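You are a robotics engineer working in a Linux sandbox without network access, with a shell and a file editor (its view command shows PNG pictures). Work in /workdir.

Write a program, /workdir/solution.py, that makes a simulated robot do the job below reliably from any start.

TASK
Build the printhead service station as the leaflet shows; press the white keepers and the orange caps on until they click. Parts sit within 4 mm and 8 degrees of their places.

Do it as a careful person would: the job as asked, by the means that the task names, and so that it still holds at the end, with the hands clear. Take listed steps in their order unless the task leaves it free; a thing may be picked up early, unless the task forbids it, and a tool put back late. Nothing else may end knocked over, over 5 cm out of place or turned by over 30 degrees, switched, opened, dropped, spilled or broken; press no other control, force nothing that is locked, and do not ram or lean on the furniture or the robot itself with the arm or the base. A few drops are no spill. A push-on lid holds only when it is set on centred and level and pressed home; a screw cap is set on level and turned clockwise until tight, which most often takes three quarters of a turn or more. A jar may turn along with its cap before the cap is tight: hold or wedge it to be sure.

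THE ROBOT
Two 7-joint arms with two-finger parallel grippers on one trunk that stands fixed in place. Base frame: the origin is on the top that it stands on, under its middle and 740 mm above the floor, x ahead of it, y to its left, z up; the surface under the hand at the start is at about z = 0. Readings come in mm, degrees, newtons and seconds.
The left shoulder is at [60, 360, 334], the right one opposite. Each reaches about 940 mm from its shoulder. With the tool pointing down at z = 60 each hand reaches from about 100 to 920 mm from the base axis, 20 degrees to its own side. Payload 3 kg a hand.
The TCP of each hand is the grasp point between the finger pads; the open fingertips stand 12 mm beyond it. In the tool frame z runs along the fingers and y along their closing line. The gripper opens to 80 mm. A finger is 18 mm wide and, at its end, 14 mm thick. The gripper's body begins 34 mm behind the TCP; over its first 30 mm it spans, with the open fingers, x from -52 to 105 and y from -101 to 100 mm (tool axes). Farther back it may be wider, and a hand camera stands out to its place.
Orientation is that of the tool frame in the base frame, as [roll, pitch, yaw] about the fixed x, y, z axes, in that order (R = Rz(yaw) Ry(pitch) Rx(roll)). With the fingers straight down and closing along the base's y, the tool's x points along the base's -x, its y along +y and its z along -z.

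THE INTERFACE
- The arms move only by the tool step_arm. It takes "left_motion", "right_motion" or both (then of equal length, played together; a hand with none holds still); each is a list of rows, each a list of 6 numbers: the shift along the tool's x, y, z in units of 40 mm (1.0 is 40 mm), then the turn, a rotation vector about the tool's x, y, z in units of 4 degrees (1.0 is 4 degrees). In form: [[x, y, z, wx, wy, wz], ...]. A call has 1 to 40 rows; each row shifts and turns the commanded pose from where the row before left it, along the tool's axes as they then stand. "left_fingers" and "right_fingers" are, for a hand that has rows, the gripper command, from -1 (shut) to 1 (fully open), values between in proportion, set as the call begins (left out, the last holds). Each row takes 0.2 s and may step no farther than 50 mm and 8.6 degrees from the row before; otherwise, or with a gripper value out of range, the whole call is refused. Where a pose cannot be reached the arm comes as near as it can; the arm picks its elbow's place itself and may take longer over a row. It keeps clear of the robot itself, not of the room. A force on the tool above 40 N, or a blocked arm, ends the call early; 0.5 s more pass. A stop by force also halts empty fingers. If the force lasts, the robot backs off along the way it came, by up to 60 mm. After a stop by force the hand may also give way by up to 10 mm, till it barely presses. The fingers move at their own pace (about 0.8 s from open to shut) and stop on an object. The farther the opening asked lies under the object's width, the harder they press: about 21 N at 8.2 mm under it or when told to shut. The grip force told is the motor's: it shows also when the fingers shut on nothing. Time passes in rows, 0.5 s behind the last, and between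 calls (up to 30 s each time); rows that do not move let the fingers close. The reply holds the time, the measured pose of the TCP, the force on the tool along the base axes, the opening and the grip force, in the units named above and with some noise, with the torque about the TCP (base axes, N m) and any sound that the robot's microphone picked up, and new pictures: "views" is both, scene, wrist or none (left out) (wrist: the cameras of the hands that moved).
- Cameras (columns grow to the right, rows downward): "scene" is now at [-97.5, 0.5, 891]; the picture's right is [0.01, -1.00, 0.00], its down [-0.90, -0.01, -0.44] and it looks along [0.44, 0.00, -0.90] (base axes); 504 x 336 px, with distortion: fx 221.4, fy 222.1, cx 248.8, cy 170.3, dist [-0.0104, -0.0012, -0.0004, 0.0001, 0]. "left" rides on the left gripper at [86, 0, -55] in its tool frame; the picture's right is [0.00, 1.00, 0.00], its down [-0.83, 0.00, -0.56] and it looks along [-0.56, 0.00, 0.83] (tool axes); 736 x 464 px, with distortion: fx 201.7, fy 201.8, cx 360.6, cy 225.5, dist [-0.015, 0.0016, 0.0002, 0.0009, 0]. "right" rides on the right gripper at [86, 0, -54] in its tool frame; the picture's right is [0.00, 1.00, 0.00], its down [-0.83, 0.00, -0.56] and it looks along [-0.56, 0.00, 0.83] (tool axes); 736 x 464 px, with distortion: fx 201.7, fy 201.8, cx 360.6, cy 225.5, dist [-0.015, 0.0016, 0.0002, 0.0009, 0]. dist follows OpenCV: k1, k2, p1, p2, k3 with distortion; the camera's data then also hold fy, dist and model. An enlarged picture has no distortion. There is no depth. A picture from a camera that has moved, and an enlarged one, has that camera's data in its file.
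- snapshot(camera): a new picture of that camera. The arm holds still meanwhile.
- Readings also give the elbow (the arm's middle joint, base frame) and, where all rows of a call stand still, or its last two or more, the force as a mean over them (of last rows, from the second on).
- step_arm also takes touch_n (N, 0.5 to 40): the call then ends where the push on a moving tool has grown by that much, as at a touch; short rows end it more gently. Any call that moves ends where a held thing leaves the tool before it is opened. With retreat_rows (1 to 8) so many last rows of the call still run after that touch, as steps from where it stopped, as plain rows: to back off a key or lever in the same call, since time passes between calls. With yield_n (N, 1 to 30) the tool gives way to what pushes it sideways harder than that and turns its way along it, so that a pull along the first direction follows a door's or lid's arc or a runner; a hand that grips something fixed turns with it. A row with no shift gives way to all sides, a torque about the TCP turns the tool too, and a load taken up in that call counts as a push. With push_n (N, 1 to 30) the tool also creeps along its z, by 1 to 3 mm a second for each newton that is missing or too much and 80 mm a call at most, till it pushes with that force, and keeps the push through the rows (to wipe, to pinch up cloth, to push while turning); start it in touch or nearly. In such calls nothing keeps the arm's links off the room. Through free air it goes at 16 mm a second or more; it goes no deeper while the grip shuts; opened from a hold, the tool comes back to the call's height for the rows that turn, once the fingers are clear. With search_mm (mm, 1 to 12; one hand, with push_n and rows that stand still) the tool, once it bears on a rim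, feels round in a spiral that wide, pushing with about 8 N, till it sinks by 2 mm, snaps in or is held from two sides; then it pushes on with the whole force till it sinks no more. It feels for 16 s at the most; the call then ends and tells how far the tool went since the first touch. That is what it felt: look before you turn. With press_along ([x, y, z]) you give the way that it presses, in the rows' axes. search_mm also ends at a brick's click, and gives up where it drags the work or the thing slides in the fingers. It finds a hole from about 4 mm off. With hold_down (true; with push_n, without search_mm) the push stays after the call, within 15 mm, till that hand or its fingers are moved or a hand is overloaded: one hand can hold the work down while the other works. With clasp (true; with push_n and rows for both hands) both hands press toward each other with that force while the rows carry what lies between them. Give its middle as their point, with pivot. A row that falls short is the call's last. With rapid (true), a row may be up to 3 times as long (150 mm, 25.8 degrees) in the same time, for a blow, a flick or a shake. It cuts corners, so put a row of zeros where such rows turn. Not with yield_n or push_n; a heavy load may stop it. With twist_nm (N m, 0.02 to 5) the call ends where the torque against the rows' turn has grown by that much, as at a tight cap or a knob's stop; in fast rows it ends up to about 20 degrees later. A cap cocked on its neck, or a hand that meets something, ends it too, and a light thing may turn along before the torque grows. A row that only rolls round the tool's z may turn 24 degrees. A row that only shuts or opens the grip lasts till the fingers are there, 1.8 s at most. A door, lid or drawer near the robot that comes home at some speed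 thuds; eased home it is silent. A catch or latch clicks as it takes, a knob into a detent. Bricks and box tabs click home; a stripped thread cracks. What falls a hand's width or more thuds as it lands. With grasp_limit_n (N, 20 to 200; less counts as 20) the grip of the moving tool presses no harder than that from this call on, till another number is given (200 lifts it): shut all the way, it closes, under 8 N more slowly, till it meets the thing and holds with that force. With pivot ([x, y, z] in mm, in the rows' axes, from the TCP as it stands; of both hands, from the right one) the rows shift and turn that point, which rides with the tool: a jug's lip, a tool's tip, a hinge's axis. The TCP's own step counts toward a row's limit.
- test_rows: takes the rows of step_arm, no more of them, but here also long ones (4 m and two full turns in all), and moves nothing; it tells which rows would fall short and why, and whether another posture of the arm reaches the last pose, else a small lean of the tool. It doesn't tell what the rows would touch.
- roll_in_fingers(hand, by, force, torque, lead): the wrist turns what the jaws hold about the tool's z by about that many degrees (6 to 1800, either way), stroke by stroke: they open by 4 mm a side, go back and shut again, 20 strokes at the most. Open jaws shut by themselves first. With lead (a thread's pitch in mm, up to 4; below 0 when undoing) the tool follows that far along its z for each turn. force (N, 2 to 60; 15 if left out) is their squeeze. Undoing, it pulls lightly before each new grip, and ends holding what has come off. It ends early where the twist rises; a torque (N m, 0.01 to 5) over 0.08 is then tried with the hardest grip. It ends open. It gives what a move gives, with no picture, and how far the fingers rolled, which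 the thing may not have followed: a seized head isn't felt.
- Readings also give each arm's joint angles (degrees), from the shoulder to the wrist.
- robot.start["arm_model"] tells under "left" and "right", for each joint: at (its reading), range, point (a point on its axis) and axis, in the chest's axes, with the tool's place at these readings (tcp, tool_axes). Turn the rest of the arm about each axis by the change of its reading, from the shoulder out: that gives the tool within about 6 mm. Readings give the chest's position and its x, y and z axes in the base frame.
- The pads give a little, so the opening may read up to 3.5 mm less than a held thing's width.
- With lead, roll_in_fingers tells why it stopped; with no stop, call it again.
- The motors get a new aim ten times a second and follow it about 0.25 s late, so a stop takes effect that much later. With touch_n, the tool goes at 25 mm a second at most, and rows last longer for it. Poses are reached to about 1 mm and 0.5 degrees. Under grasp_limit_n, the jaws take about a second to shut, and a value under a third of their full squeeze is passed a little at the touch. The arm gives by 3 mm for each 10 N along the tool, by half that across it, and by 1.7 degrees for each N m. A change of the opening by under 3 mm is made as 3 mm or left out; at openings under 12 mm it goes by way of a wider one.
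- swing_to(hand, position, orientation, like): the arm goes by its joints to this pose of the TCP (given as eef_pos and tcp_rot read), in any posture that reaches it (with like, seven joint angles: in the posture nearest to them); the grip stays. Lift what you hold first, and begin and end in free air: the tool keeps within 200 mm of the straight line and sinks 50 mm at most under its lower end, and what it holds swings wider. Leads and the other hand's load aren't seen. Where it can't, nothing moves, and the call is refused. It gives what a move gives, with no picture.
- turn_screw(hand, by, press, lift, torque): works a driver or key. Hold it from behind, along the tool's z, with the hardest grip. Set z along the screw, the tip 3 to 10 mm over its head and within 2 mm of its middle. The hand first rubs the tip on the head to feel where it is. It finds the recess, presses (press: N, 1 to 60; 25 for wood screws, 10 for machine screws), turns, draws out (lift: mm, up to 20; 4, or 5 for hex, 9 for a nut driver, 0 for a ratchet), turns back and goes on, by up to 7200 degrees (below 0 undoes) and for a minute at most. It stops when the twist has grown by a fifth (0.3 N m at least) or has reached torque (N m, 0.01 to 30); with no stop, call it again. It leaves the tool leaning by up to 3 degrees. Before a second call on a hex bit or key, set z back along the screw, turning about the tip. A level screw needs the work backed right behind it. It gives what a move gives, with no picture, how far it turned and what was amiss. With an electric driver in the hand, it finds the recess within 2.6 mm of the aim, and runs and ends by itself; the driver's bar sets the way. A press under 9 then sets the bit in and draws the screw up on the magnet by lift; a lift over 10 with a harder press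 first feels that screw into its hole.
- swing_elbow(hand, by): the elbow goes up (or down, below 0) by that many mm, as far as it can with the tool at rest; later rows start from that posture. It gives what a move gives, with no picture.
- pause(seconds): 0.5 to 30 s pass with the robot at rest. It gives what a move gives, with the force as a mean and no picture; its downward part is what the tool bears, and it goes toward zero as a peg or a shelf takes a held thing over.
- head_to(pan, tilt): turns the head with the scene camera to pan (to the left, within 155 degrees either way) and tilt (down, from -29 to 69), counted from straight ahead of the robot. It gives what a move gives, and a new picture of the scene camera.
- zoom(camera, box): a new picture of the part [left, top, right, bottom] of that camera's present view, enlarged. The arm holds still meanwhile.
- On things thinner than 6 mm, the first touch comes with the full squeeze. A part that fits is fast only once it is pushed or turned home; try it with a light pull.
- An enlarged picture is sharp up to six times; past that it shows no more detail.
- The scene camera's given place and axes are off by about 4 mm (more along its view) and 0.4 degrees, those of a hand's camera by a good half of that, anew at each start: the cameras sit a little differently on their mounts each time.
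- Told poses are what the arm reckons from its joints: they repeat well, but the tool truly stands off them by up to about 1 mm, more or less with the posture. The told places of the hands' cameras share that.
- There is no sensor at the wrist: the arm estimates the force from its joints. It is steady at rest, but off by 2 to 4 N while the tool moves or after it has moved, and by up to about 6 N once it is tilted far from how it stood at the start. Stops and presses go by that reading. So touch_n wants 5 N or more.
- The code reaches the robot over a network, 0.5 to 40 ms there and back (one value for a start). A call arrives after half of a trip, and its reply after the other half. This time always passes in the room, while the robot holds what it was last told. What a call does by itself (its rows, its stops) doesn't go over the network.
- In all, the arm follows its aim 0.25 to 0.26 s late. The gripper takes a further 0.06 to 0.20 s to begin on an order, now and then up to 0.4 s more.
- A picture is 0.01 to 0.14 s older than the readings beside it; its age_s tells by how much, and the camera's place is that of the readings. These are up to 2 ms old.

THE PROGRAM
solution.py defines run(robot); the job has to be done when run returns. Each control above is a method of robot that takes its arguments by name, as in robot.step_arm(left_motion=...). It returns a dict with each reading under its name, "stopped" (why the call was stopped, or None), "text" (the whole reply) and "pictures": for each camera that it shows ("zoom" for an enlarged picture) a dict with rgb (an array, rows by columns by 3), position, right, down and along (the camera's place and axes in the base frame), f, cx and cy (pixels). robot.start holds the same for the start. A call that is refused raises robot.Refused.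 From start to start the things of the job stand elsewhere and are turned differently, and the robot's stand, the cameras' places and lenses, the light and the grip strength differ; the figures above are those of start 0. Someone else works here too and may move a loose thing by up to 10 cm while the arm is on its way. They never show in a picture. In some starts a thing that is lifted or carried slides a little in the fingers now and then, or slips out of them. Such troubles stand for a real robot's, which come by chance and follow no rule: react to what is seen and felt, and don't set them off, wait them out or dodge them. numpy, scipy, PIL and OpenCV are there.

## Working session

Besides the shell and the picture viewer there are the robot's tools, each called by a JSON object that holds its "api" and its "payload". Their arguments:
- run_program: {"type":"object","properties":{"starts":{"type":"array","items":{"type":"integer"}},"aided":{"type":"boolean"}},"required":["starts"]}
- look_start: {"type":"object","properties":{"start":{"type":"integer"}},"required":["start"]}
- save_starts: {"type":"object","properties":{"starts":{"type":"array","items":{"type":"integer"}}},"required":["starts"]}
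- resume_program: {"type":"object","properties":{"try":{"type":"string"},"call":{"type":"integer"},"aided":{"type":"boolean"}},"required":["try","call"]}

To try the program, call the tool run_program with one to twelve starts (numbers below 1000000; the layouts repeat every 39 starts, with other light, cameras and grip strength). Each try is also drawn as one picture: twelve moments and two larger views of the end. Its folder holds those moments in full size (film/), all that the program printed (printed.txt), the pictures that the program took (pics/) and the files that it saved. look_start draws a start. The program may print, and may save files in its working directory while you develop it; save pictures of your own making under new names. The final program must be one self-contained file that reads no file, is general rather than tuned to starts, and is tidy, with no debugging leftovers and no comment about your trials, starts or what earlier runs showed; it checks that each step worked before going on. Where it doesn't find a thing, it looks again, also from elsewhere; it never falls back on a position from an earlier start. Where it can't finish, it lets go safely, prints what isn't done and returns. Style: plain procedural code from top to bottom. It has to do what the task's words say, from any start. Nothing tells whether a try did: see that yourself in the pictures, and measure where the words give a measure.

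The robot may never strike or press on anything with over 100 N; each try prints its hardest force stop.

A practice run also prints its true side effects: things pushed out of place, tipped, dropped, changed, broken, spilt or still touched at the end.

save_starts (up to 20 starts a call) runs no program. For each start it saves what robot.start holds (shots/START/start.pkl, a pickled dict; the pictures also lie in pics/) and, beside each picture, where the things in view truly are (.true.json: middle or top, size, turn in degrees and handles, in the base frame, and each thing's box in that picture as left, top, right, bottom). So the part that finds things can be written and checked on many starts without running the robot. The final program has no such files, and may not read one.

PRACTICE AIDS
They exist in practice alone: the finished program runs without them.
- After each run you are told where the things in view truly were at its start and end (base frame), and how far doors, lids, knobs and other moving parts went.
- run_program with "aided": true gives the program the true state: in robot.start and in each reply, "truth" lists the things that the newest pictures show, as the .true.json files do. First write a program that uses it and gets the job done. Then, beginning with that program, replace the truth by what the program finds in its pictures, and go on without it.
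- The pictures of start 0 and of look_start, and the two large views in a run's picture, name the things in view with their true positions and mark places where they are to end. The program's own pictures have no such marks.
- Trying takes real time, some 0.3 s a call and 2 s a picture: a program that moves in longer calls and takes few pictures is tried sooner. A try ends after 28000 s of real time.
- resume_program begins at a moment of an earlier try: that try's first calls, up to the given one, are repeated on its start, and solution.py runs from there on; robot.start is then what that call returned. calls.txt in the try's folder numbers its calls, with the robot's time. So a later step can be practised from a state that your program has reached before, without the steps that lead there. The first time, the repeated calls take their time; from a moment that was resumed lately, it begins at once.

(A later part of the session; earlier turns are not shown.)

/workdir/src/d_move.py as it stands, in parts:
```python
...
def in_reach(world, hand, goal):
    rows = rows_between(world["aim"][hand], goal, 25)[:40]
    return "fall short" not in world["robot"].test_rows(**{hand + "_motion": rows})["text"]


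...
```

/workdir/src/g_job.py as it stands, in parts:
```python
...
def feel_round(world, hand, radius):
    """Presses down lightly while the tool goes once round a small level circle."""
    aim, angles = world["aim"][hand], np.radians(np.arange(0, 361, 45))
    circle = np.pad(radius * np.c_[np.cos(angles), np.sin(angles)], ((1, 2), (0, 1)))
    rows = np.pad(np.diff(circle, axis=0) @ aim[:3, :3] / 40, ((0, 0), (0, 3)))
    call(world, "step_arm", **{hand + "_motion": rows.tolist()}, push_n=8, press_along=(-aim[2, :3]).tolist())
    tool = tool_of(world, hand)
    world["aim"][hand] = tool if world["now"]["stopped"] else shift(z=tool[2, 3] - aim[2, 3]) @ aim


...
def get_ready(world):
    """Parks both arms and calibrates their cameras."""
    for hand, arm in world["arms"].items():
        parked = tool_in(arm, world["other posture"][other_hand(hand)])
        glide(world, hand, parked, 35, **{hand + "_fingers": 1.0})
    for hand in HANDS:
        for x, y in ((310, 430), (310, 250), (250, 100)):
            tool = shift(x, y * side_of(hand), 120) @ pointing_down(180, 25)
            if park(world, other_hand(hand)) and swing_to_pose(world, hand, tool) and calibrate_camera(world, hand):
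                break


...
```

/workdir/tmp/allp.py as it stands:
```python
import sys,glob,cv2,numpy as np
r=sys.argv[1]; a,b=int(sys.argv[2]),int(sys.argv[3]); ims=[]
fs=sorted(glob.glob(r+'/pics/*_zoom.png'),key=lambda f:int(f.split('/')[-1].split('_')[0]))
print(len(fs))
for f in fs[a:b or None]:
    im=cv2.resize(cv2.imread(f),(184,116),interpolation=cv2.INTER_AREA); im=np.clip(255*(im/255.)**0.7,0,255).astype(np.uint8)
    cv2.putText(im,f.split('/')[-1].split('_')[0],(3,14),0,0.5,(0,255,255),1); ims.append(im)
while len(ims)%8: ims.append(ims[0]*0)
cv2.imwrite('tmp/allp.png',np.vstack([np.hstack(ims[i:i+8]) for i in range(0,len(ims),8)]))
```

```bash
cd /workdir && awk '{printf "%s:%s:%s  ", $1,$2,$4; if (NR%8==0) print ""}' runs/049_start211/calls.txt | sed 's/step_arm/S/g; s/swing_to/W/g; s/test_rows/t/g; s/zoom/Z/g'
```

```text
1:2.2:S  2:4.9:S  3:6.6:W  4:6.6:Z  5:6.6:Z  6:8.4:W  7:9.9:W  8:9.9:Z  
9:10.0:Z  10:12.2:W  11:12.3:Z  12:12.5:Z  13:14.9:W  14:14.9:Z  15:15.1:Z  16:17.9:W  
17:19.7:W  18:19.8:Z  19:19.9:Z  20:22.3:W  21:22.3:Z  22:22.5:Z  23:54.6:W  24:58.1:W  
25:60.5:W  26:62.0:S  27:62.0:Z  28:63.5:t  29:64.4:S  30:66.5:S  31:68.5:S  32:70.1:S  
33:72.8:W  34:72.8:Z  35:73.1:t  36:74.2:S  37:74.2:Z  38:74.6:t  39:75.3:S  40:77.0:S  
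41:79.7:S  42:81.4:S  43:82.9:S  44:82.9:Z  45:97.4:W  46:98.7:W  47:99.8:S  48:99.8:Z  
49:100.3:t  50:101.2:S  51:103.7:S  52:105.2:S  53:107.0:S  54:109.4:W  55:110.3:W  56:110.3:Z  
57:110.9:t  58:112.0:S  59:112.0:Z  60:112.6:t  61:113.3:S  62:117.1:S  63:118.4:S  64:120.0:S  
65:120.0:Z  66:134.5:W  67:136.1:S  68:136.1:Z  69:137.4:t  70:138.3:S  71:140.4:S  72:141.9:S  
73:143.4:S  74:145.8:W  75:147.5:W  76:147.5:Z  77:147.9:t  78:148.8:S  79:148.8:Z  80:149.3:t  
81:150.0:S  82:154.5:S  83:155.8:S  84:157.3:S  85:157.3:Z  86:177.5:W  87:179.4:W  88:180.7:S  
89:180.7:Z  90:181.6:t  91:182.5:S  92:184.8:S  93:186.3:S  94:187.8:S  95:190.1:W  96:191.2:W  
97:191.3:Z  98:191.7:t  99:192.6:S  100:192.6:Z  101:193.1:t  102:193.8:S  103:198.2:S  104:199.6:S  
105:201.1:S  106:201.1:Z  107:209.9:W  108:212.5:W  109:214.0:S  110:214.0:Z  111:215.0:t  112:216.1:S  
113:218.2:S  114:219.5:S  115:221.0:S  116:223.4:W  117:225.2:W  118:226.1:W  119:226.1:Z  120:226.5:t  
121:227.8:S  122:227.8:Z  123:228.2:t  124:228.9:S  125:230.5:S  126:233.2:S  127:235.0:S  128:236.5:S  
129:236.5:Z  130:247.0:W  131:247.8:W  132:249.1:S  133:249.1:Z  134:250.4:t  135:251.3:S  136:253.4:S  
137:254.9:S  138:256.4:S  139:257.6:W  140:260.2:W  141:260.3:Z  142:261.0:t  143:262.3:S  144:262.3:Z  
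145:263.0:t  146:263.7:S  147:265.9:S  148:267.2:S  149:268.7:S  150:268.7:Z  151:276.5:W  152:279.0:W  
153:281.0:W  154:283.4:W  155:284.9:S  156:284.9:Z  157:286.8:t  158:287.8:S  159:289.9:S  160:291.6:S  
161:293.1:S  162:295.2:W  163:296.5:W  164:296.5:Z  165:297.2:t  166:298.4:S  167:298.4:Z  168:299.2:t  
169:299.9:S  170:301.6:S  171:304.3:S  172:306.0:S  173:307.5:S  174:307.5:Z  175:321.1:W  176:322.4:S  
177:322.5:Z  178:323.6:t  179:324.5:S  180:326.6:S  181:327.9:S  182:329.4:S  183:332.1:W  184:332.1:Z  
185:332.8:t  186:334.1:S  187:334.2:Z  188:334.9:t  189:335.6:S  190:337.7:S  191:339.1:S  192:340.6:S  
193:340.6:Z  194:356.8:W  195:358.8:W  196:360.7:W  197:362.0:S  198:362.0:Z  199:363.4:t  200:364.3:S  
201:366.6:S  202:368.2:S  203:369.7:S  204:372.0:W  205:374.0:W  206:374.0:Z  207:374.7:t  208:376.0:S  
209:376.0:Z  210:376.9:t  211:377.6:S  212:380.0:S  213:381.4:S  214:382.9:S  215:382.9:Z  216:388.9:W  
217:391.3:W  218:393.0:S  219:393.0:Z  220:401.6:W  221:403.6:W  222:405.1:S  223:405.1:Z  224:406.8:t  
225:407.5:S  226:409.6:S  227:411.1:S  228:412.6:S  229:416.1:W  230:417.9:W  231:419.6:W  232:421.1:W  
233:421.8:S  234:423.9:S  235:425.2:S  236:426.8:S  237:428.3:S  238:437.6:W  239:439.3:W  240:440.4:S  
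241:440.5:Z  242:442.0:t  243:442.9:S  244:445.1:S  245:446.4:S  246:447.9:S  247:450.4:W  248:451.1:S  
249:453.2:S  250:454.5:S  251:455.8:S  252:457.3:S  253:463.7:W  254:466.1:W  255:468.5:W  256:470.8:W  
257:472.6:S  258:472.6:Z  259:474.6:t  260:475.5:S  261:478.0:S  262:479.6:S  263:481.3:S  264:482.6:W  
265:484.6:W  266:486.8:W  267:487.7:S  268:490.4:S  269:492.2:S  270:493.5:S  271:495.2:S  272:498.2:W  
273:499.7:W  274:500.8:S  275:500.9:Z  276:502.2:t  277:503.1:S  278:505.2:S  279:506.6:S  280:508.1:S  
281:511.0:W  282:511.9:W  283:511.9:Z  284:512.6:t  285:513.9:S  286:513.9:Z  287:514.9:t  288:515.6:S  
289:517.4:S  290:518.7:S  291:520.2:S  292:520.3:Z  293:526.5:W  294:527.5:W  295:529.0:S  296:529.0:Z  
297:536.9:W  298:539.3:W  299:541.6:S  300:541.6:Z  301:546.5:W  302:547.6:S  303:547.6:Z  304:549.2:t  
305:550.1:S  306:552.6:S  307:554.2:S  308:555.9:S  309:557.4:W  310:559.0:W  311:560.5:W  312:561.5:S  
313:564.2:S  314:565.9:S  315:567.2:S  316:568.9:S  317:571.9:W  318:573.2:W  319:574.3:S  320:574.3:Z  
321:575.6:t  322:576.5:S  323:578.6:S  324:579.9:S  325:581.4:S  326:584.3:W  327:585.1:W  328:585.1:Z  
329:585.8:t  330:587.1:S  331:587.1:Z  332:588.1:t  333:588.8:S  334:590.6:S  335:593.3:S  336:594.9:S  
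337:596.4:S  338:596.4:Z  339:604.7:W  340:606.4:S  341:606.4:Z  342:615.1:W  343:616.4:W  344:617.9:S  
345:617.9:Z  346:619.3:t  347:620.2:S  348:622.3:S  349:623.8:S  350:625.3:S  351:627.6:W  352:629.5:W  
353:630.2:S  354:632.3:S  355:633.7:S  356:635.0:S  357:636.5:S  358:641.2:W  359:643.6:W  360:646.5:W  
361:648.0:S  362:648.0:Z  363:648.9:t  364:649.8:S  365:652.5:S  366:653.9:S  367:655.6:S  368:657.7:W  
369:660.3:W  370:662.5:W  371:663.2:S  372:665.7:S  373:667.3:S  374:668.6:S  375:670.3:S  376:673.9:W  
377:675.4:W  378:676.5:S  379:676.5:Z  380:677.8:t  381:678.7:S  382:680.8:S  383:682.3:S  384:683.8:S  
385:689.1:W  386:691.1:W  387:693.1:W  388:695.0:W  389:697.2:W  390:698.8:W  391:699.7:W  392:699.7:Z  
393:700.1:t  394:701.4:S  395:701.5:Z  396:702.4:t  397:703.1:S  398:704.8:S  399:706.8:S  400:708.7:S  
401:710.0:S  402:711.5:S  403:711.5:Z  404:720.4:W  405:721.5:W  406:723.7:W  407:725.8:W  408:727.5:S  
409:727.5:Z  410:731.7:W  411:733.5:W  412:735.3:W  413:736.9:S  414:736.9:Z  415:738.1:t  416:739.0:S  
417:741.7:S  418:743.2:S  419:744.9:S  420:750.2:W  421:752.6:W  422:754.0:W  423:754.7:S  424:757.2:S  
425:759.1:S  426:760.5:S  427:762.2:S  428:765.3:W  429:766.2:W  430:767.3:S  431:767.3:Z  432:768.6:t  
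433:769.5:S  434:771.6:S  435:773.0:S  436:774.5:S  437:776.9:W  438:779.6:W  439:781.2:W  440:781.2:Z  
441:782.1:t  442:783.4:S  443:783.4:Z  444:784.8:t  445:785.5:S  446:787.4:S  447:789.7:S  448:791.0:S  
449:792.6:S  450:792.6:Z  451:796.4:W  
```

```bash
cd /workdir && sed -n 650,725p solution.py; echo ......; sed -n 1660,1800p solution.py
```

```text
    world["clicks"] += "snap" in reply["text"]
    return reply


def rows_between(start, goal, stride):
    step = step_between(start, goal)
    count = int(np.ceil(max(np.linalg.norm(step[:3]) / stride, np.linalg.norm(step[3:]) / 6, 1)))
    return [np.r_[step[:3] @ axes / 40 / count, step[3:] @ axes / 4 / count].tolist()
            for axes in (nudged(start, step * k / count)[:3, :3] for k in range(count))]


def in_reach(world, hand, goal):
    rows = rows_between(world["aim"][hand], goal, 25)[:40]
    return "fall short" not in world["robot"].test_rows(**{hand + "_motion": rows})["text"]


def glide(world, hand, goal, stride=25.0, **options):
    """Moves the tool straight to the goal; tells whether it got there."""
    rows = rows_between(world["aim"][hand], goal, stride)
    for first in range(0, len(rows), 40):
        if call(world, "step_arm", **{hand + "_motion": rows[first:first + 40]}, **options)["stopped"]:
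            break
    arrived = not world["now"]["stopped"] and near(tool_of(world, hand), goal, 4, 2)
    world["aim"][hand] = goal if arrived else tool_of(world, hand)
    return arrived


def set_fingers(world, hand, opening, **options):
    command = float(np.clip(opening / 40 - 1, -1, 1))
    call(world, "step_arm", **{hand + "_motion": [[0.0] * 6] * 3, hand + "_fingers": command}, **options)


def open_wide(world, hand):
    if world["now"][hand + "_width"] < 75:
        set_fingers(world, hand, 80)


def stands_as(world, hand, posture):
    """Whether the arm's links are about where the posture has them."""
    now, wanted = ball_centres(world["arms"][hand], np.array([posture_of(world, hand), posture]))
    return np.linalg.norm(now - wanted, axis=1).max() < 50


def swing(world, hand, goal):
    """Brings the arm to the posture by a clear way; tells whether it got there."""
    arm, barred = world["arms"][hand], []
    for _ in range(6):
        route = plan_swings(world, hand, goal, barred) if sum((swung[7:] == goal).all() for swung in barred) < 3 else None
        if route is None:
            break
        hops = [(posture, node) for before, node in zip([posture_of(world, hand), *route], route)
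                for posture in np.linspace(before, node, int(np.abs(node - before).max() / 90) + 2)[1:]]
        for posture, node in hops:
            tool = tool_in(arm, posture)
            angles = Rotation.from_matrix(tool[:3, :3]).as_euler("xyz", degrees=True)
            try:
                call(world, "swing_to", hand=hand, position=tool[:3, 3].tolist(), orientation=angles.tolist(), like=posture.tolist())
            except world["robot"].Refused:
                barred.append(np.r_[posture_of(world, hand), node])
                break
            if world["now"]["stopped"]:
                world["aim"][hand] = tool_of(world, hand)
                return False
            world["aim"][hand] = tool
            world["trail"][hand].append(posture)
            if not stands_as(world, hand, posture):
                break
        else:
            return True
    world["unreached"][hand].append(goal)
    return False


def swing_to_pose(world, hand, tool):
    choices = stances(world, hand, tool, 80, obstacles(world))
    posture = best_stance(choices, posture_of(world, hand))[1]
......
    thing["pose"] = tool_of(world, hand) @ hold["grip"]
    view = look(world, hand, np.r_[corners_of(thing), corners_of(dict(thing, pose=world["things"][0]["pose"] @ goal))], 22)
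    if not (has_hold(world, hold) and refit_grip(world, view, thing, hold)):
        return None
    if not refit_station(world, view):
        world["stale"] = True
        return None
    tool = world["things"][0]["pose"] @ goal @ inverse(hold["grip"])
    return tool if fits_at(world, thing, hand, tool, hold["width"] + RELEASE_PLAY) else None


def press(world, hand, forces, heard):
    """Presses straight down, ever harder, until there have been more clicks than were heard before."""
    for force in forces:
        if world["clicks"] == heard:
            glide(world, hand, shift(z=-4 - 0.4 * force) @ world["aim"][hand], 1, touch_n=force)


def press_with_fingertips(world, hand, thing, heard):
    tool = tool_of(world, hand)
    top = apply(thing["pose"], [0, 0, KINDS[thing["kind"]]["size"][2]])
    tool[:3, 3] = top - 12 * tool[:3, 2]
    set_fingers(world, hand, 0)
    if glide(world, hand, shift(z=12) @ tool):
        glide(world, hand, shift(z=-4) @ tool, 2, touch_n=7)
        press(world, hand, (16, 26, 36), heard)
    rise(world, hand, tool[2, 3] + HOVER)


def feel_round(world, hand, radius):
    """Presses down lightly while the tool goes once round a small level circle."""
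    aim, angles = world["aim"][hand], np.radians(np.arange(0, 361, 45))
    circle = np.pad(radius * np.c_[np.cos(angles), np.sin(angles)], ((1, 2), (0, 1)))
    rows = np.pad(np.diff(circle, axis=0) @ aim[:3, :3] / 40, ((0, 0), (0, 3)))
    call(world, "step_arm", **{hand + "_motion": rows.tolist()}, push_n=8, press_along=(-aim[2, :3]).tolist())
    tool = tool_of(world, hand)
    world["aim"][hand] = tool if world["now"]["stopped"] else shift(z=tool[2, 3] - aim[2, 3]) @ aim


def insert(world, thing, hold, goal):
    """Lowers the held part into its seat, feeling for the way where it catches; tells whether it went in."""
    hand, above, heard = hold["hand"], LEADS[thing["kind"]] + 7, world["clicks"]
    tool = aim_at_seat(world, thing, hold, goal)
    for x, y in OFFSETS:
        if tool is None or not glide(world, hand, shift(z=above) @ tool, 15):
            return False
        tool = aim_at_seat(world, thing, hold, goal)
        if tool is None or not glide(world, hand, shift(x, y, above) @ tool):
            return False
        glide(world, hand, shift(x, y, -5) @ tool, 2.5, touch_n=7)
        for radius in (0.8, 1.5, 2.2, None):
            short = tool_of(world, hand)[2, 3] - tool[2, 3]
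            if world["clicks"] > heard or short < 3 and has_hold(world, hold):
                return True
            if radius and has_hold(world, hold):
                feel_round(world, hand, radius)
        rise(world, hand, tool[2, 3] + above)
    return False


def seat_part(world, thing, seat, hold, goal):
    """Puts the held part in its seat, presses it home if it is one that clicks, and checks it."""
    hand, clicks, heard = hold["hand"], thing["kind"] in CLICKING, world["clicks"]
    if not insert(world, thing, hold, goal):
        return
    if clicks:
        press(world, hand, (16, 24), heard)
    let_go(world, thing, hold, RELEASE_PLAY)
    thing["pose"] = world["things"][0]["pose"] @ seat
    sits = sits_in_seat(world, hand, thing)
    if clicks and sits and world["clicks"] == heard:
        press_with_fingertips(world, hand, thing, heard)
    if world["clicks"] > heard if clicks else sits:
        thing["seat"] = seat
        join_station(world)
    else:
        thing["doubt"] = WIDE_LOOK
        world["mishaps"].append(thing["kind"])


def carries(world, hold):
    return world["held"] is not None and has_hold(world, hold)


def leave_here(world, thing, hold):
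    """Lowers the held part onto whatever is under it and lets go."""
    aim = world["aim"][hold["hand"]]
    glide(world, hold["hand"], shift(z=10 - aim[2, 3]) @ aim, 3, touch_n=6)
    let_go(world, thing, hold, APPROACH_PLAY)
    thing["doubt"] = WIDE_LOOK


def put_back(world, thing, hold):
    """Puts the held part down where it came from, or else on a free spot, or else on whatever is under it."""
    hand = hold["hand"]
    rise(world, hand, 100)
    for turns_left in (None, 0, 1, 0, 1, 2)[int(is_perched(dict(thing, pose=hold["tool"] @ hold["grip"]))):]:
        if carries(world, hold):
            world["stances"] = {}
            release = hold if turns_left is None else plan_set_down(world, thing, None, hold, posture_of(world, hand), turns_left)
            if release and swing(world, hand, release["posture"]):
                set_down(world, thing, hold, release)
    if carries(world, hold):
        leave_here(world, thing, hold)
    thing["failed"].append((hand, hold["tool"]))
    world["mishaps"].append(thing["kind"])
    world["dead ends"] += 1


def deliver(world, thing, seat, hold, release):
    """Takes the held part to its release; if that goes wrong, it is put back, or counts as fallen."""
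    hand = hold["hand"]
    for _ in range(3):
        if release and carries(world, hold) and swing(world, hand, release["posture"]):
            if release["turns left"] < 0:
                seat_part(world, thing, seat, hold, release["goal"])
            else:
                set_down(world, thing, hold, release)
            break
        if release and carries(world, hold):
            world["stances"] = {}
            release = plan_release(world, thing, seat, hold, posture_of(world, hand), release["turns left"])
    if carries(world, hold):
        put_back(world, thing, hold)
    if world["held"]:
        thing.update(pose=resting(thing["kind"], spin(), *tool_of(world, hand)[:2, 3]), doubt=WIDE_LOOK, failed=[])
        world["held"] = None
        world["mishaps"].append(thing["kind"])
        rise(world, hand, 120)


# ---------------------------------------------------------------- the job


def slide_part(world, thing, seat):
    """Slides the part under the fingertips to where it can be taken; tells whether there was a way to try."""
    plan = None if is_perched(thing) else plan_slide(world, thing, seat)
    if not plan:
        return False
    hand, tool, back = plan["hand"], plan["tool"], along_fingers(plan["tool"])
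    thing["failed"].append((hand, tool))
```

```bash
cd /workdir && cmp solution.py tmp/clean_v3.py && cat > solution.py <<'EOF'
def run(robot):
    print(robot.start["stopped"])
    print(robot.start["text"][:1500])
EOF
echo ok
```

```text
ok
```

{"api": "resume_program", "payload": {"try": "049_start211", "call": 400, "aided": true}}

```text
start 211: the program ran to its end; ended at 707 s after 0 calls; force stops 0; side effects: ss sled is still touched; picture: runs/050_start211/film.png
truly, at the start (base frame, mm): station chassis middle [271.0, 28.0, 21.0], turned -90.0 degrees; waste ink pad middle [359.0, 147.0, 14.0], turned -21.0 degrees; spittoon hood middle [208.0, 380.0, 17.0], turned -129.0 degrees; nozzle wiper middle [370.0, 246.0, 16.0], turned -7.0 degrees; nozzle wiper middle [347.0, -51.0, 16.0], turned -15.0 degrees; sled spring middle [379.0, -24.0, 10.0], turned 100.0 degrees; cap sled middle [165.0, -149.0, 6.0], turned 113.0 degrees; post keeper middle [332.0, -258.0, 7.0], turned -135.0 degrees; nozzle cap middle [80.0, -218.0, 7.0], turned -133.0 degrees; nozzle cap middle [414.0, -117.0, 7.0], turned -29.0 degrees; nozzle cap middle [179.0, 5.0, 7.0], turned 165.0 degrees; nozzle cap middle [36.0, -178.0, 7.0], turned 21.0 degrees; leaflet middle [553.0, 13.0, 133.0], turned -89.0 degrees; pack of surface wipes middle [551.0, 445.0, 27.0], turned -83.0 degrees
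truly, at the end (base frame, mm): station chassis middle [269.0, 30.0, 21.0], turned -91.0 degrees; waste ink pad middle [271.0, 116.0, 20.0], turned -91.0 degrees; spittoon hood middle [271.0, 116.0, 23.0], turned -91.0 degrees; nozzle wiper middle [254.0, 66.0, 22.0], turned 89.0 degrees; nozzle wiper middle [286.0, 66.0, 22.0], turned 89.0 degrees; cap sled middle [268.0, -18.0, 32.0], turned 89.0 degrees; post keeper middle [268.0, -66.0, 39.0], turned -144.0 degrees; post keeper middle [269.0, 30.0, 39.0], turned -91.0 degrees; nozzle cap middle [269.0, -8.0, 41.0], turned -91.0 degrees; nozzle cap middle [414.0, -117.0, 7.0], turned -29.0 degrees; nozzle cap middle [361.0, -41.0, 7.0], turned 97.0 degrees; nozzle cap middle [269.0, 10.0, 42.0], turned -91.0 degrees; leaflet middle [553.0, 13.0, 133.0], turned -89.0 degrees; pack of surface wipes middle [551.0, 445.0, 27.0], turned -83.0 degrees
stopped in row 9 (right hand): the force on the tool changed by as much as was asked; the commanded pose now lies on the row's line, as far along as the tool got
time_s: 706.5
left_eef_pos: [430.2, 520.1, 330.2]
left_tcp_rot: [-180.0, 0.0, -160.2]
left_force: [1.7, -3.4, 1.8]
left_moment: [0.2, 0.17, 0.0]
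left_width: 37.8
left_finger_force: 0.1
left_joint angles: [-19.0, -25.2, -4.2, 144.7, -2.0, 60.5, -1.9]
left_elbow: [1.2, 346.2, 654.9]
right_eef_pos: [268.1, -25.3, 49.0]
right_tcp_rot: [-179.9, -1.6, 89.2]
right_force: [0.3, -3.5, 2.5]
right_moment: [0.17, 0.03, 0.0]
right_width: 0.0
right_finger_force: 17.1
right_joint angles: [-25.5, 49.0, 67.8, 148.5, -82.7, 43.4, -157.4]
right_elbow: [326.8, -402.0, 517.8]
right joints allow a turn about the tool's z of: [360.0, -50.0]
chest position: [-0.1, -0.0, 334.0]
chest axes: [[1.0, 0.0, 0.0], [0.0, 1.0, 0.0], [0.0, 0.0, 1.0]]
head pan, tilt: [-1.8, 69.0]
stopped in row 9 (right hand): the force on the tool changed by as much as was asked; the commanded pose now lies on the row's line, as far along as the tool got
```

```bash
cd /workdir && cp tmp/clean_v3.py solution.py && sed -n 640,652p solution.py && cat >> solution.py <<'EOF'


import traceback as _tb
_call = call


def call(world, name, **kw):
    reply = _call(world, name, **kw)
    why = reply.get("stopped") if name not in ("zoom", "test_rows") else None
    if why:
        stack = [f.name for f in _tb.extract_stack()[-6:-1]]
        print(round(reply["time_s"], 1), stack, {k: v for k, v in kw.items() if "motion" not in k}, "|", str(why)[:150], "|", reply["left_force"], reply["right_force"], "snap" in reply["text"])
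    return reply
EOF
python3 -m py_compile solution.py
```

```text
# ---------------------------------------------------------------- moving and looking

LEAFLET_WIDTH = 420


def call(world, method, **arguments):
    reply = getattr(world["robot"], method)(**arguments)
    world["now"].update(reply)
    world["clicks"] += "snap" in reply["text"]
    return reply
```

{"api": "run_program", "payload": {"starts": [211], "aided": true}}

```text
start 211: the program ran to its end; ended at 747 s after 441 calls; force stops 0; side effects: none; picture: runs/051_start211/film.png
truly, at the start (base frame, mm): station chassis middle [271.0, 28.0, 21.0], turned -90.0 degrees; waste ink pad middle [359.0, 147.0, 14.0], turned -21.0 degrees; spittoon hood middle [208.0, 380.0, 17.0], turned -129.0 degrees; nozzle wiper middle [370.0, 246.0, 16.0], turned -7.0 degrees; nozzle wiper middle [347.0, -51.0, 16.0], turned -15.0 degrees; sled spring middle [379.0, -24.0, 10.0], turned 100.0 degrees; cap sled middle [165.0, -149.0, 6.0], turned 113.0 degrees; post keeper middle [332.0, -258.0, 7.0], turned -135.0 degrees; nozzle cap middle [80.0, -218.0, 7.0], turned -133.0 degrees; nozzle cap middle [414.0, -117.0, 7.0], turned -29.0 degrees; nozzle cap middle [179.0, 5.0, 7.0], turned 165.0 degrees; nozzle cap middle [36.0, -178.0, 7.0], turned 21.0 degrees; leaflet middle [553.0, 13.0, 133.0], turned -89.0 degrees; pack of surface wipes middle [551.0, 445.0, 27.0], turned -83.0 degrees
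truly, at the end (base frame, mm): station chassis middle [271.0, 30.0, 21.0], turned -91.0 degrees; waste ink pad middle [272.0, 116.0, 20.0], turned -91.0 degrees; spittoon hood middle [272.0, 116.0, 23.0], turned -91.0 degrees; cap sled middle [271.0, -19.0, 32.0], turned 89.0 degrees; post keeper middle [270.0, -66.0, 39.0], turned -144.0 degrees; nozzle cap middle [271.0, -9.0, 41.0], turned -91.0 degrees; nozzle cap middle [271.0, -28.0, 41.0], turned 88.0 degrees; nozzle cap middle [270.0, -47.0, 41.0], turned 89.0 degrees; pack of surface wipes middle [551.0, 445.0, 27.0], turned -83.0 degrees
1.4] [0.3, -0.1, -1.0] True
369.9 ['move_part', 'deliver', 'seat_part', 'insert', 'glide'] {'touch_n': 7} | stopped in row 9 (left hand): the force on the tool changed by as much as was asked; the commanded pose now lies on the row's line, as far along as th | [2.0, -2.4, 1.3] [-0.3, -0.3, -0.8] True
409.2 ['work_on', 'move_part', 'deliver', 'set_down', 'glide'] {'touch_n': 6} | stopped in row 4 (left hand): the force on the tool changed by as much as was asked; the commanded pose now lies on the row's line, as far along as th | [0.8, -3.2, 2.9] [-0.2, -0.2, -1.2] False
488.4 ['move_part', 'deliver', 'seat_part', 'insert', 'glide'] {'touch_n': 7} | stopped in row 6 (left hand): the force on the tool changed by as much as was asked; the commanded pose now lies on the row's line, as far along as th | [1.8, -0.2, 3.0] [-0.5, -0.3, -1.0] False
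490.4 ['move_part', 'deliver', 'seat_part', 'press', 'glide'] {'touch_n': 16} | stopped in row 7 (left hand): the force on the tool changed by as much as was asked; the commanded pose now lies on the row's line, as far along as th | [1.6, -0.6, 3.1] [-0.3, -0.1, -0.7] True
563.1 ['move_part', 'deliver', 'seat_part', 'insert', 'glide'] {'touch_n': 7} | stopped in row 7 (left hand): the force on the tool changed by as much as was asked; the commanded pose now lies on the row's line, as far along as th | [1.1, -1.9, 0.6] [-0.2, -0.2, -0.9] False
565.5 ['move_part', 'deliver', 'seat_part', 'press', 'glide'] {'touch_n': 16} | stopped in row 9 (left hand): the force on the tool changed by as much as was asked; the commanded pose now lies on the row's line, as far along as th | [1.2, -2.7, -0.6] [-0.1, -0.1, -0.9] True
632.0 ['move_part', 'deliver', 'seat_part', 'insert', 'glide'] {'touch_n': 7} | stopped in row 7 (left hand): the force on the tool changed by as much as was asked; the commanded pose now lies on the row's line, as far along as th | [1.5, -3.0, -2.8] [-0.1, 0.0, -0.9] False
634.8 ['move_part', 'deliver', 'seat_part', 'press', 'glide'] {'touch_n': 16} | stopped in row 11 (left hand): the force on the tool changed by as much as was asked; the commanded pose now lies on the row's line, as far along as t | [1.5, -2.0, -0.6] [-0.2, 0.1, -1.0] True
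735.1 ['move_part', 'deliver', 'seat_part', 'insert', 'glide'] {'touch_n': 7} | stopped in row 6 (left hand): the force on the tool changed by as much as was asked; the commanded pose now lies on the row's line, as far along as th | [3.0, -1.9, 0.6] [-0.1, -0.1, -1.1] False
```

```bash
cd /workdir && cp tmp/clean_v3.py solution.py && cmp solution.py runs/049_start211/solution.py && echo restored; cut -c1-140 runs/051_start211/printed.txt | sed "s/'move_part', 'deliver', //" ; echo; grep -o "^[0-9.]* \|True$\|False$" runs/051_start211/printed.txt | paste - - | tr '\n' ';'; tail -12 runs/051_start211/calls.txt; python3 tmp/allp.py runs/051_start211 12 0
```

```text
restored
76.0 ['seat_part', 'insert', 'glide'] {'touch_n': 7} | stopped in row 6 (right hand): the force on the tool changed 
115.2 ['seat_part', 'insert', 'glide'] {'touch_n': 7} | stopped in row 16 (right hand): the force on the tool change
151.0 ['seat_part', 'insert', 'glide'] {'touch_n': 7} | stopped in row 20 (right hand): the force on the tool change
194.2 ['seat_part', 'insert', 'glide'] {'touch_n': 7} | stopped in row 20 (right hand): the force on the tool change
223.2 ['seat_part', 'insert', 'glide'] {'touch_n': 7} | stopped in row 6 (right hand): the force on the tool changed
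257.1 ['seat_part', 'insert', 'glide'] {'touch_n': 7} | stopped in row 8 (right hand): the force on the tool changed
292.4 ['seat_part', 'insert', 'glide'] {'touch_n': 7} | stopped in row 6 (left hand): the force on the tool changed 
326.9 ['seat_part', 'insert', 'glide'] {'touch_n': 7} | stopped in row 6 (left hand): the force on the tool changed 
331.4 ['seat_part', 'press', 'glide'] {'touch_n': 16} | stopped in row 7 (left hand): the force on the tool changed 
369.9 ['seat_part', 'insert', 'glide'] {'touch_n': 7} | stopped in row 9 (left hand): the force on the tool changed 
409.2 ['work_on', 'set_down', 'glide'] {'touch_n': 6} | stopped in row 4 (left hand): the force on the tool changed 
488.4 ['seat_part', 'insert', 'glide'] {'touch_n': 7} | stopped in row 6 (left hand): the force on the tool changed 
490.4 ['seat_part', 'press', 'glide'] {'touch_n': 16} | stopped in row 7 (left hand): the force on the tool changed 
563.1 ['seat_part', 'insert', 'glide'] {'touch_n': 7} | stopped in row 7 (left hand): the force on the tool changed 
565.5 ['seat_part', 'press', 'glide'] {'touch_n': 16} | stopped in row 9 (left hand): the force on the tool changed 
632.0 ['seat_part', 'insert', 'glide'] {'touch_n': 7} | stopped in row 7 (left hand): the force on the tool changed 
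634.8 ['seat_part', 'press', 'glide'] {'touch_n': 16} | stopped in row 11 (left hand): the force on the tool changed
735.1 ['seat_part', 'insert', 'glide'] {'touch_n': 7} | stopped in row 6 (left hand): the force on the tool changed 

76.0 	False;115.2 	False;151.0 	False;194.2 	False;223.2 	False;257.1 	False;292.4 	False;326.9 	False;331.4 	True;369.9 	True;409.2 	False;488.4 	False;490.4 	True;563.1 	False;565.5 	True;632.0 	False;634.8 	True;735.1 	False;430 730.6 s test_rows
431 732.0 s step_arm
432 732.0 s zoom
433 732.8 s test_rows
434 733.5 s step_arm
435 735.1 s step_arm
436 737.9 s step_arm
437 739.6 s step_arm
438 741.1 s step_arm
439 741.1 s zoom
440 744.4 s swing_to
441 747.2 s swing_to
76
```

View /workdir/tmp/allp.png

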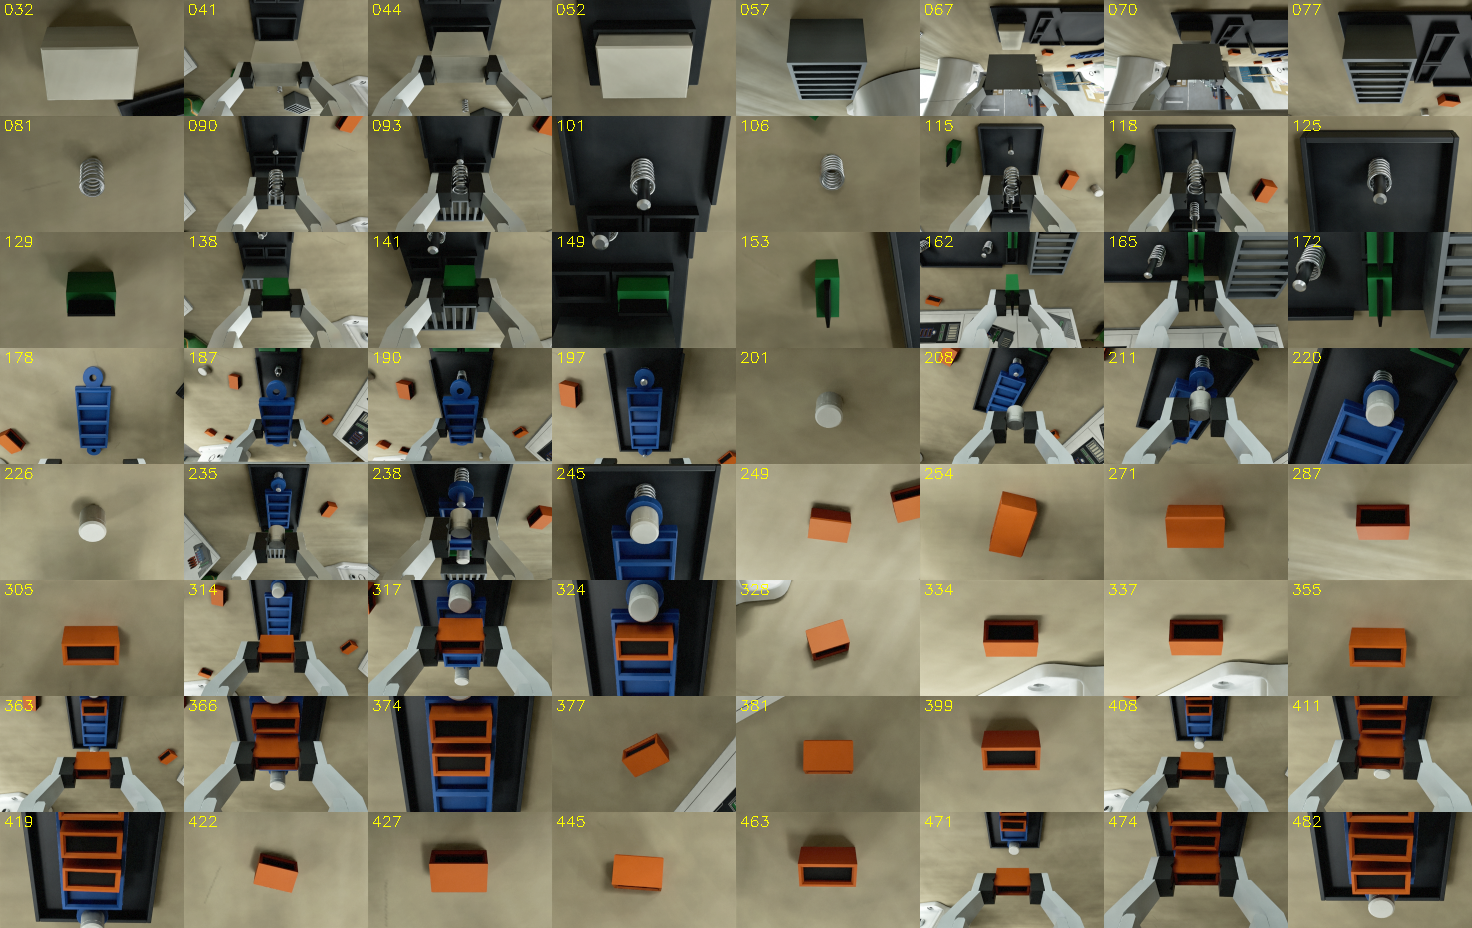

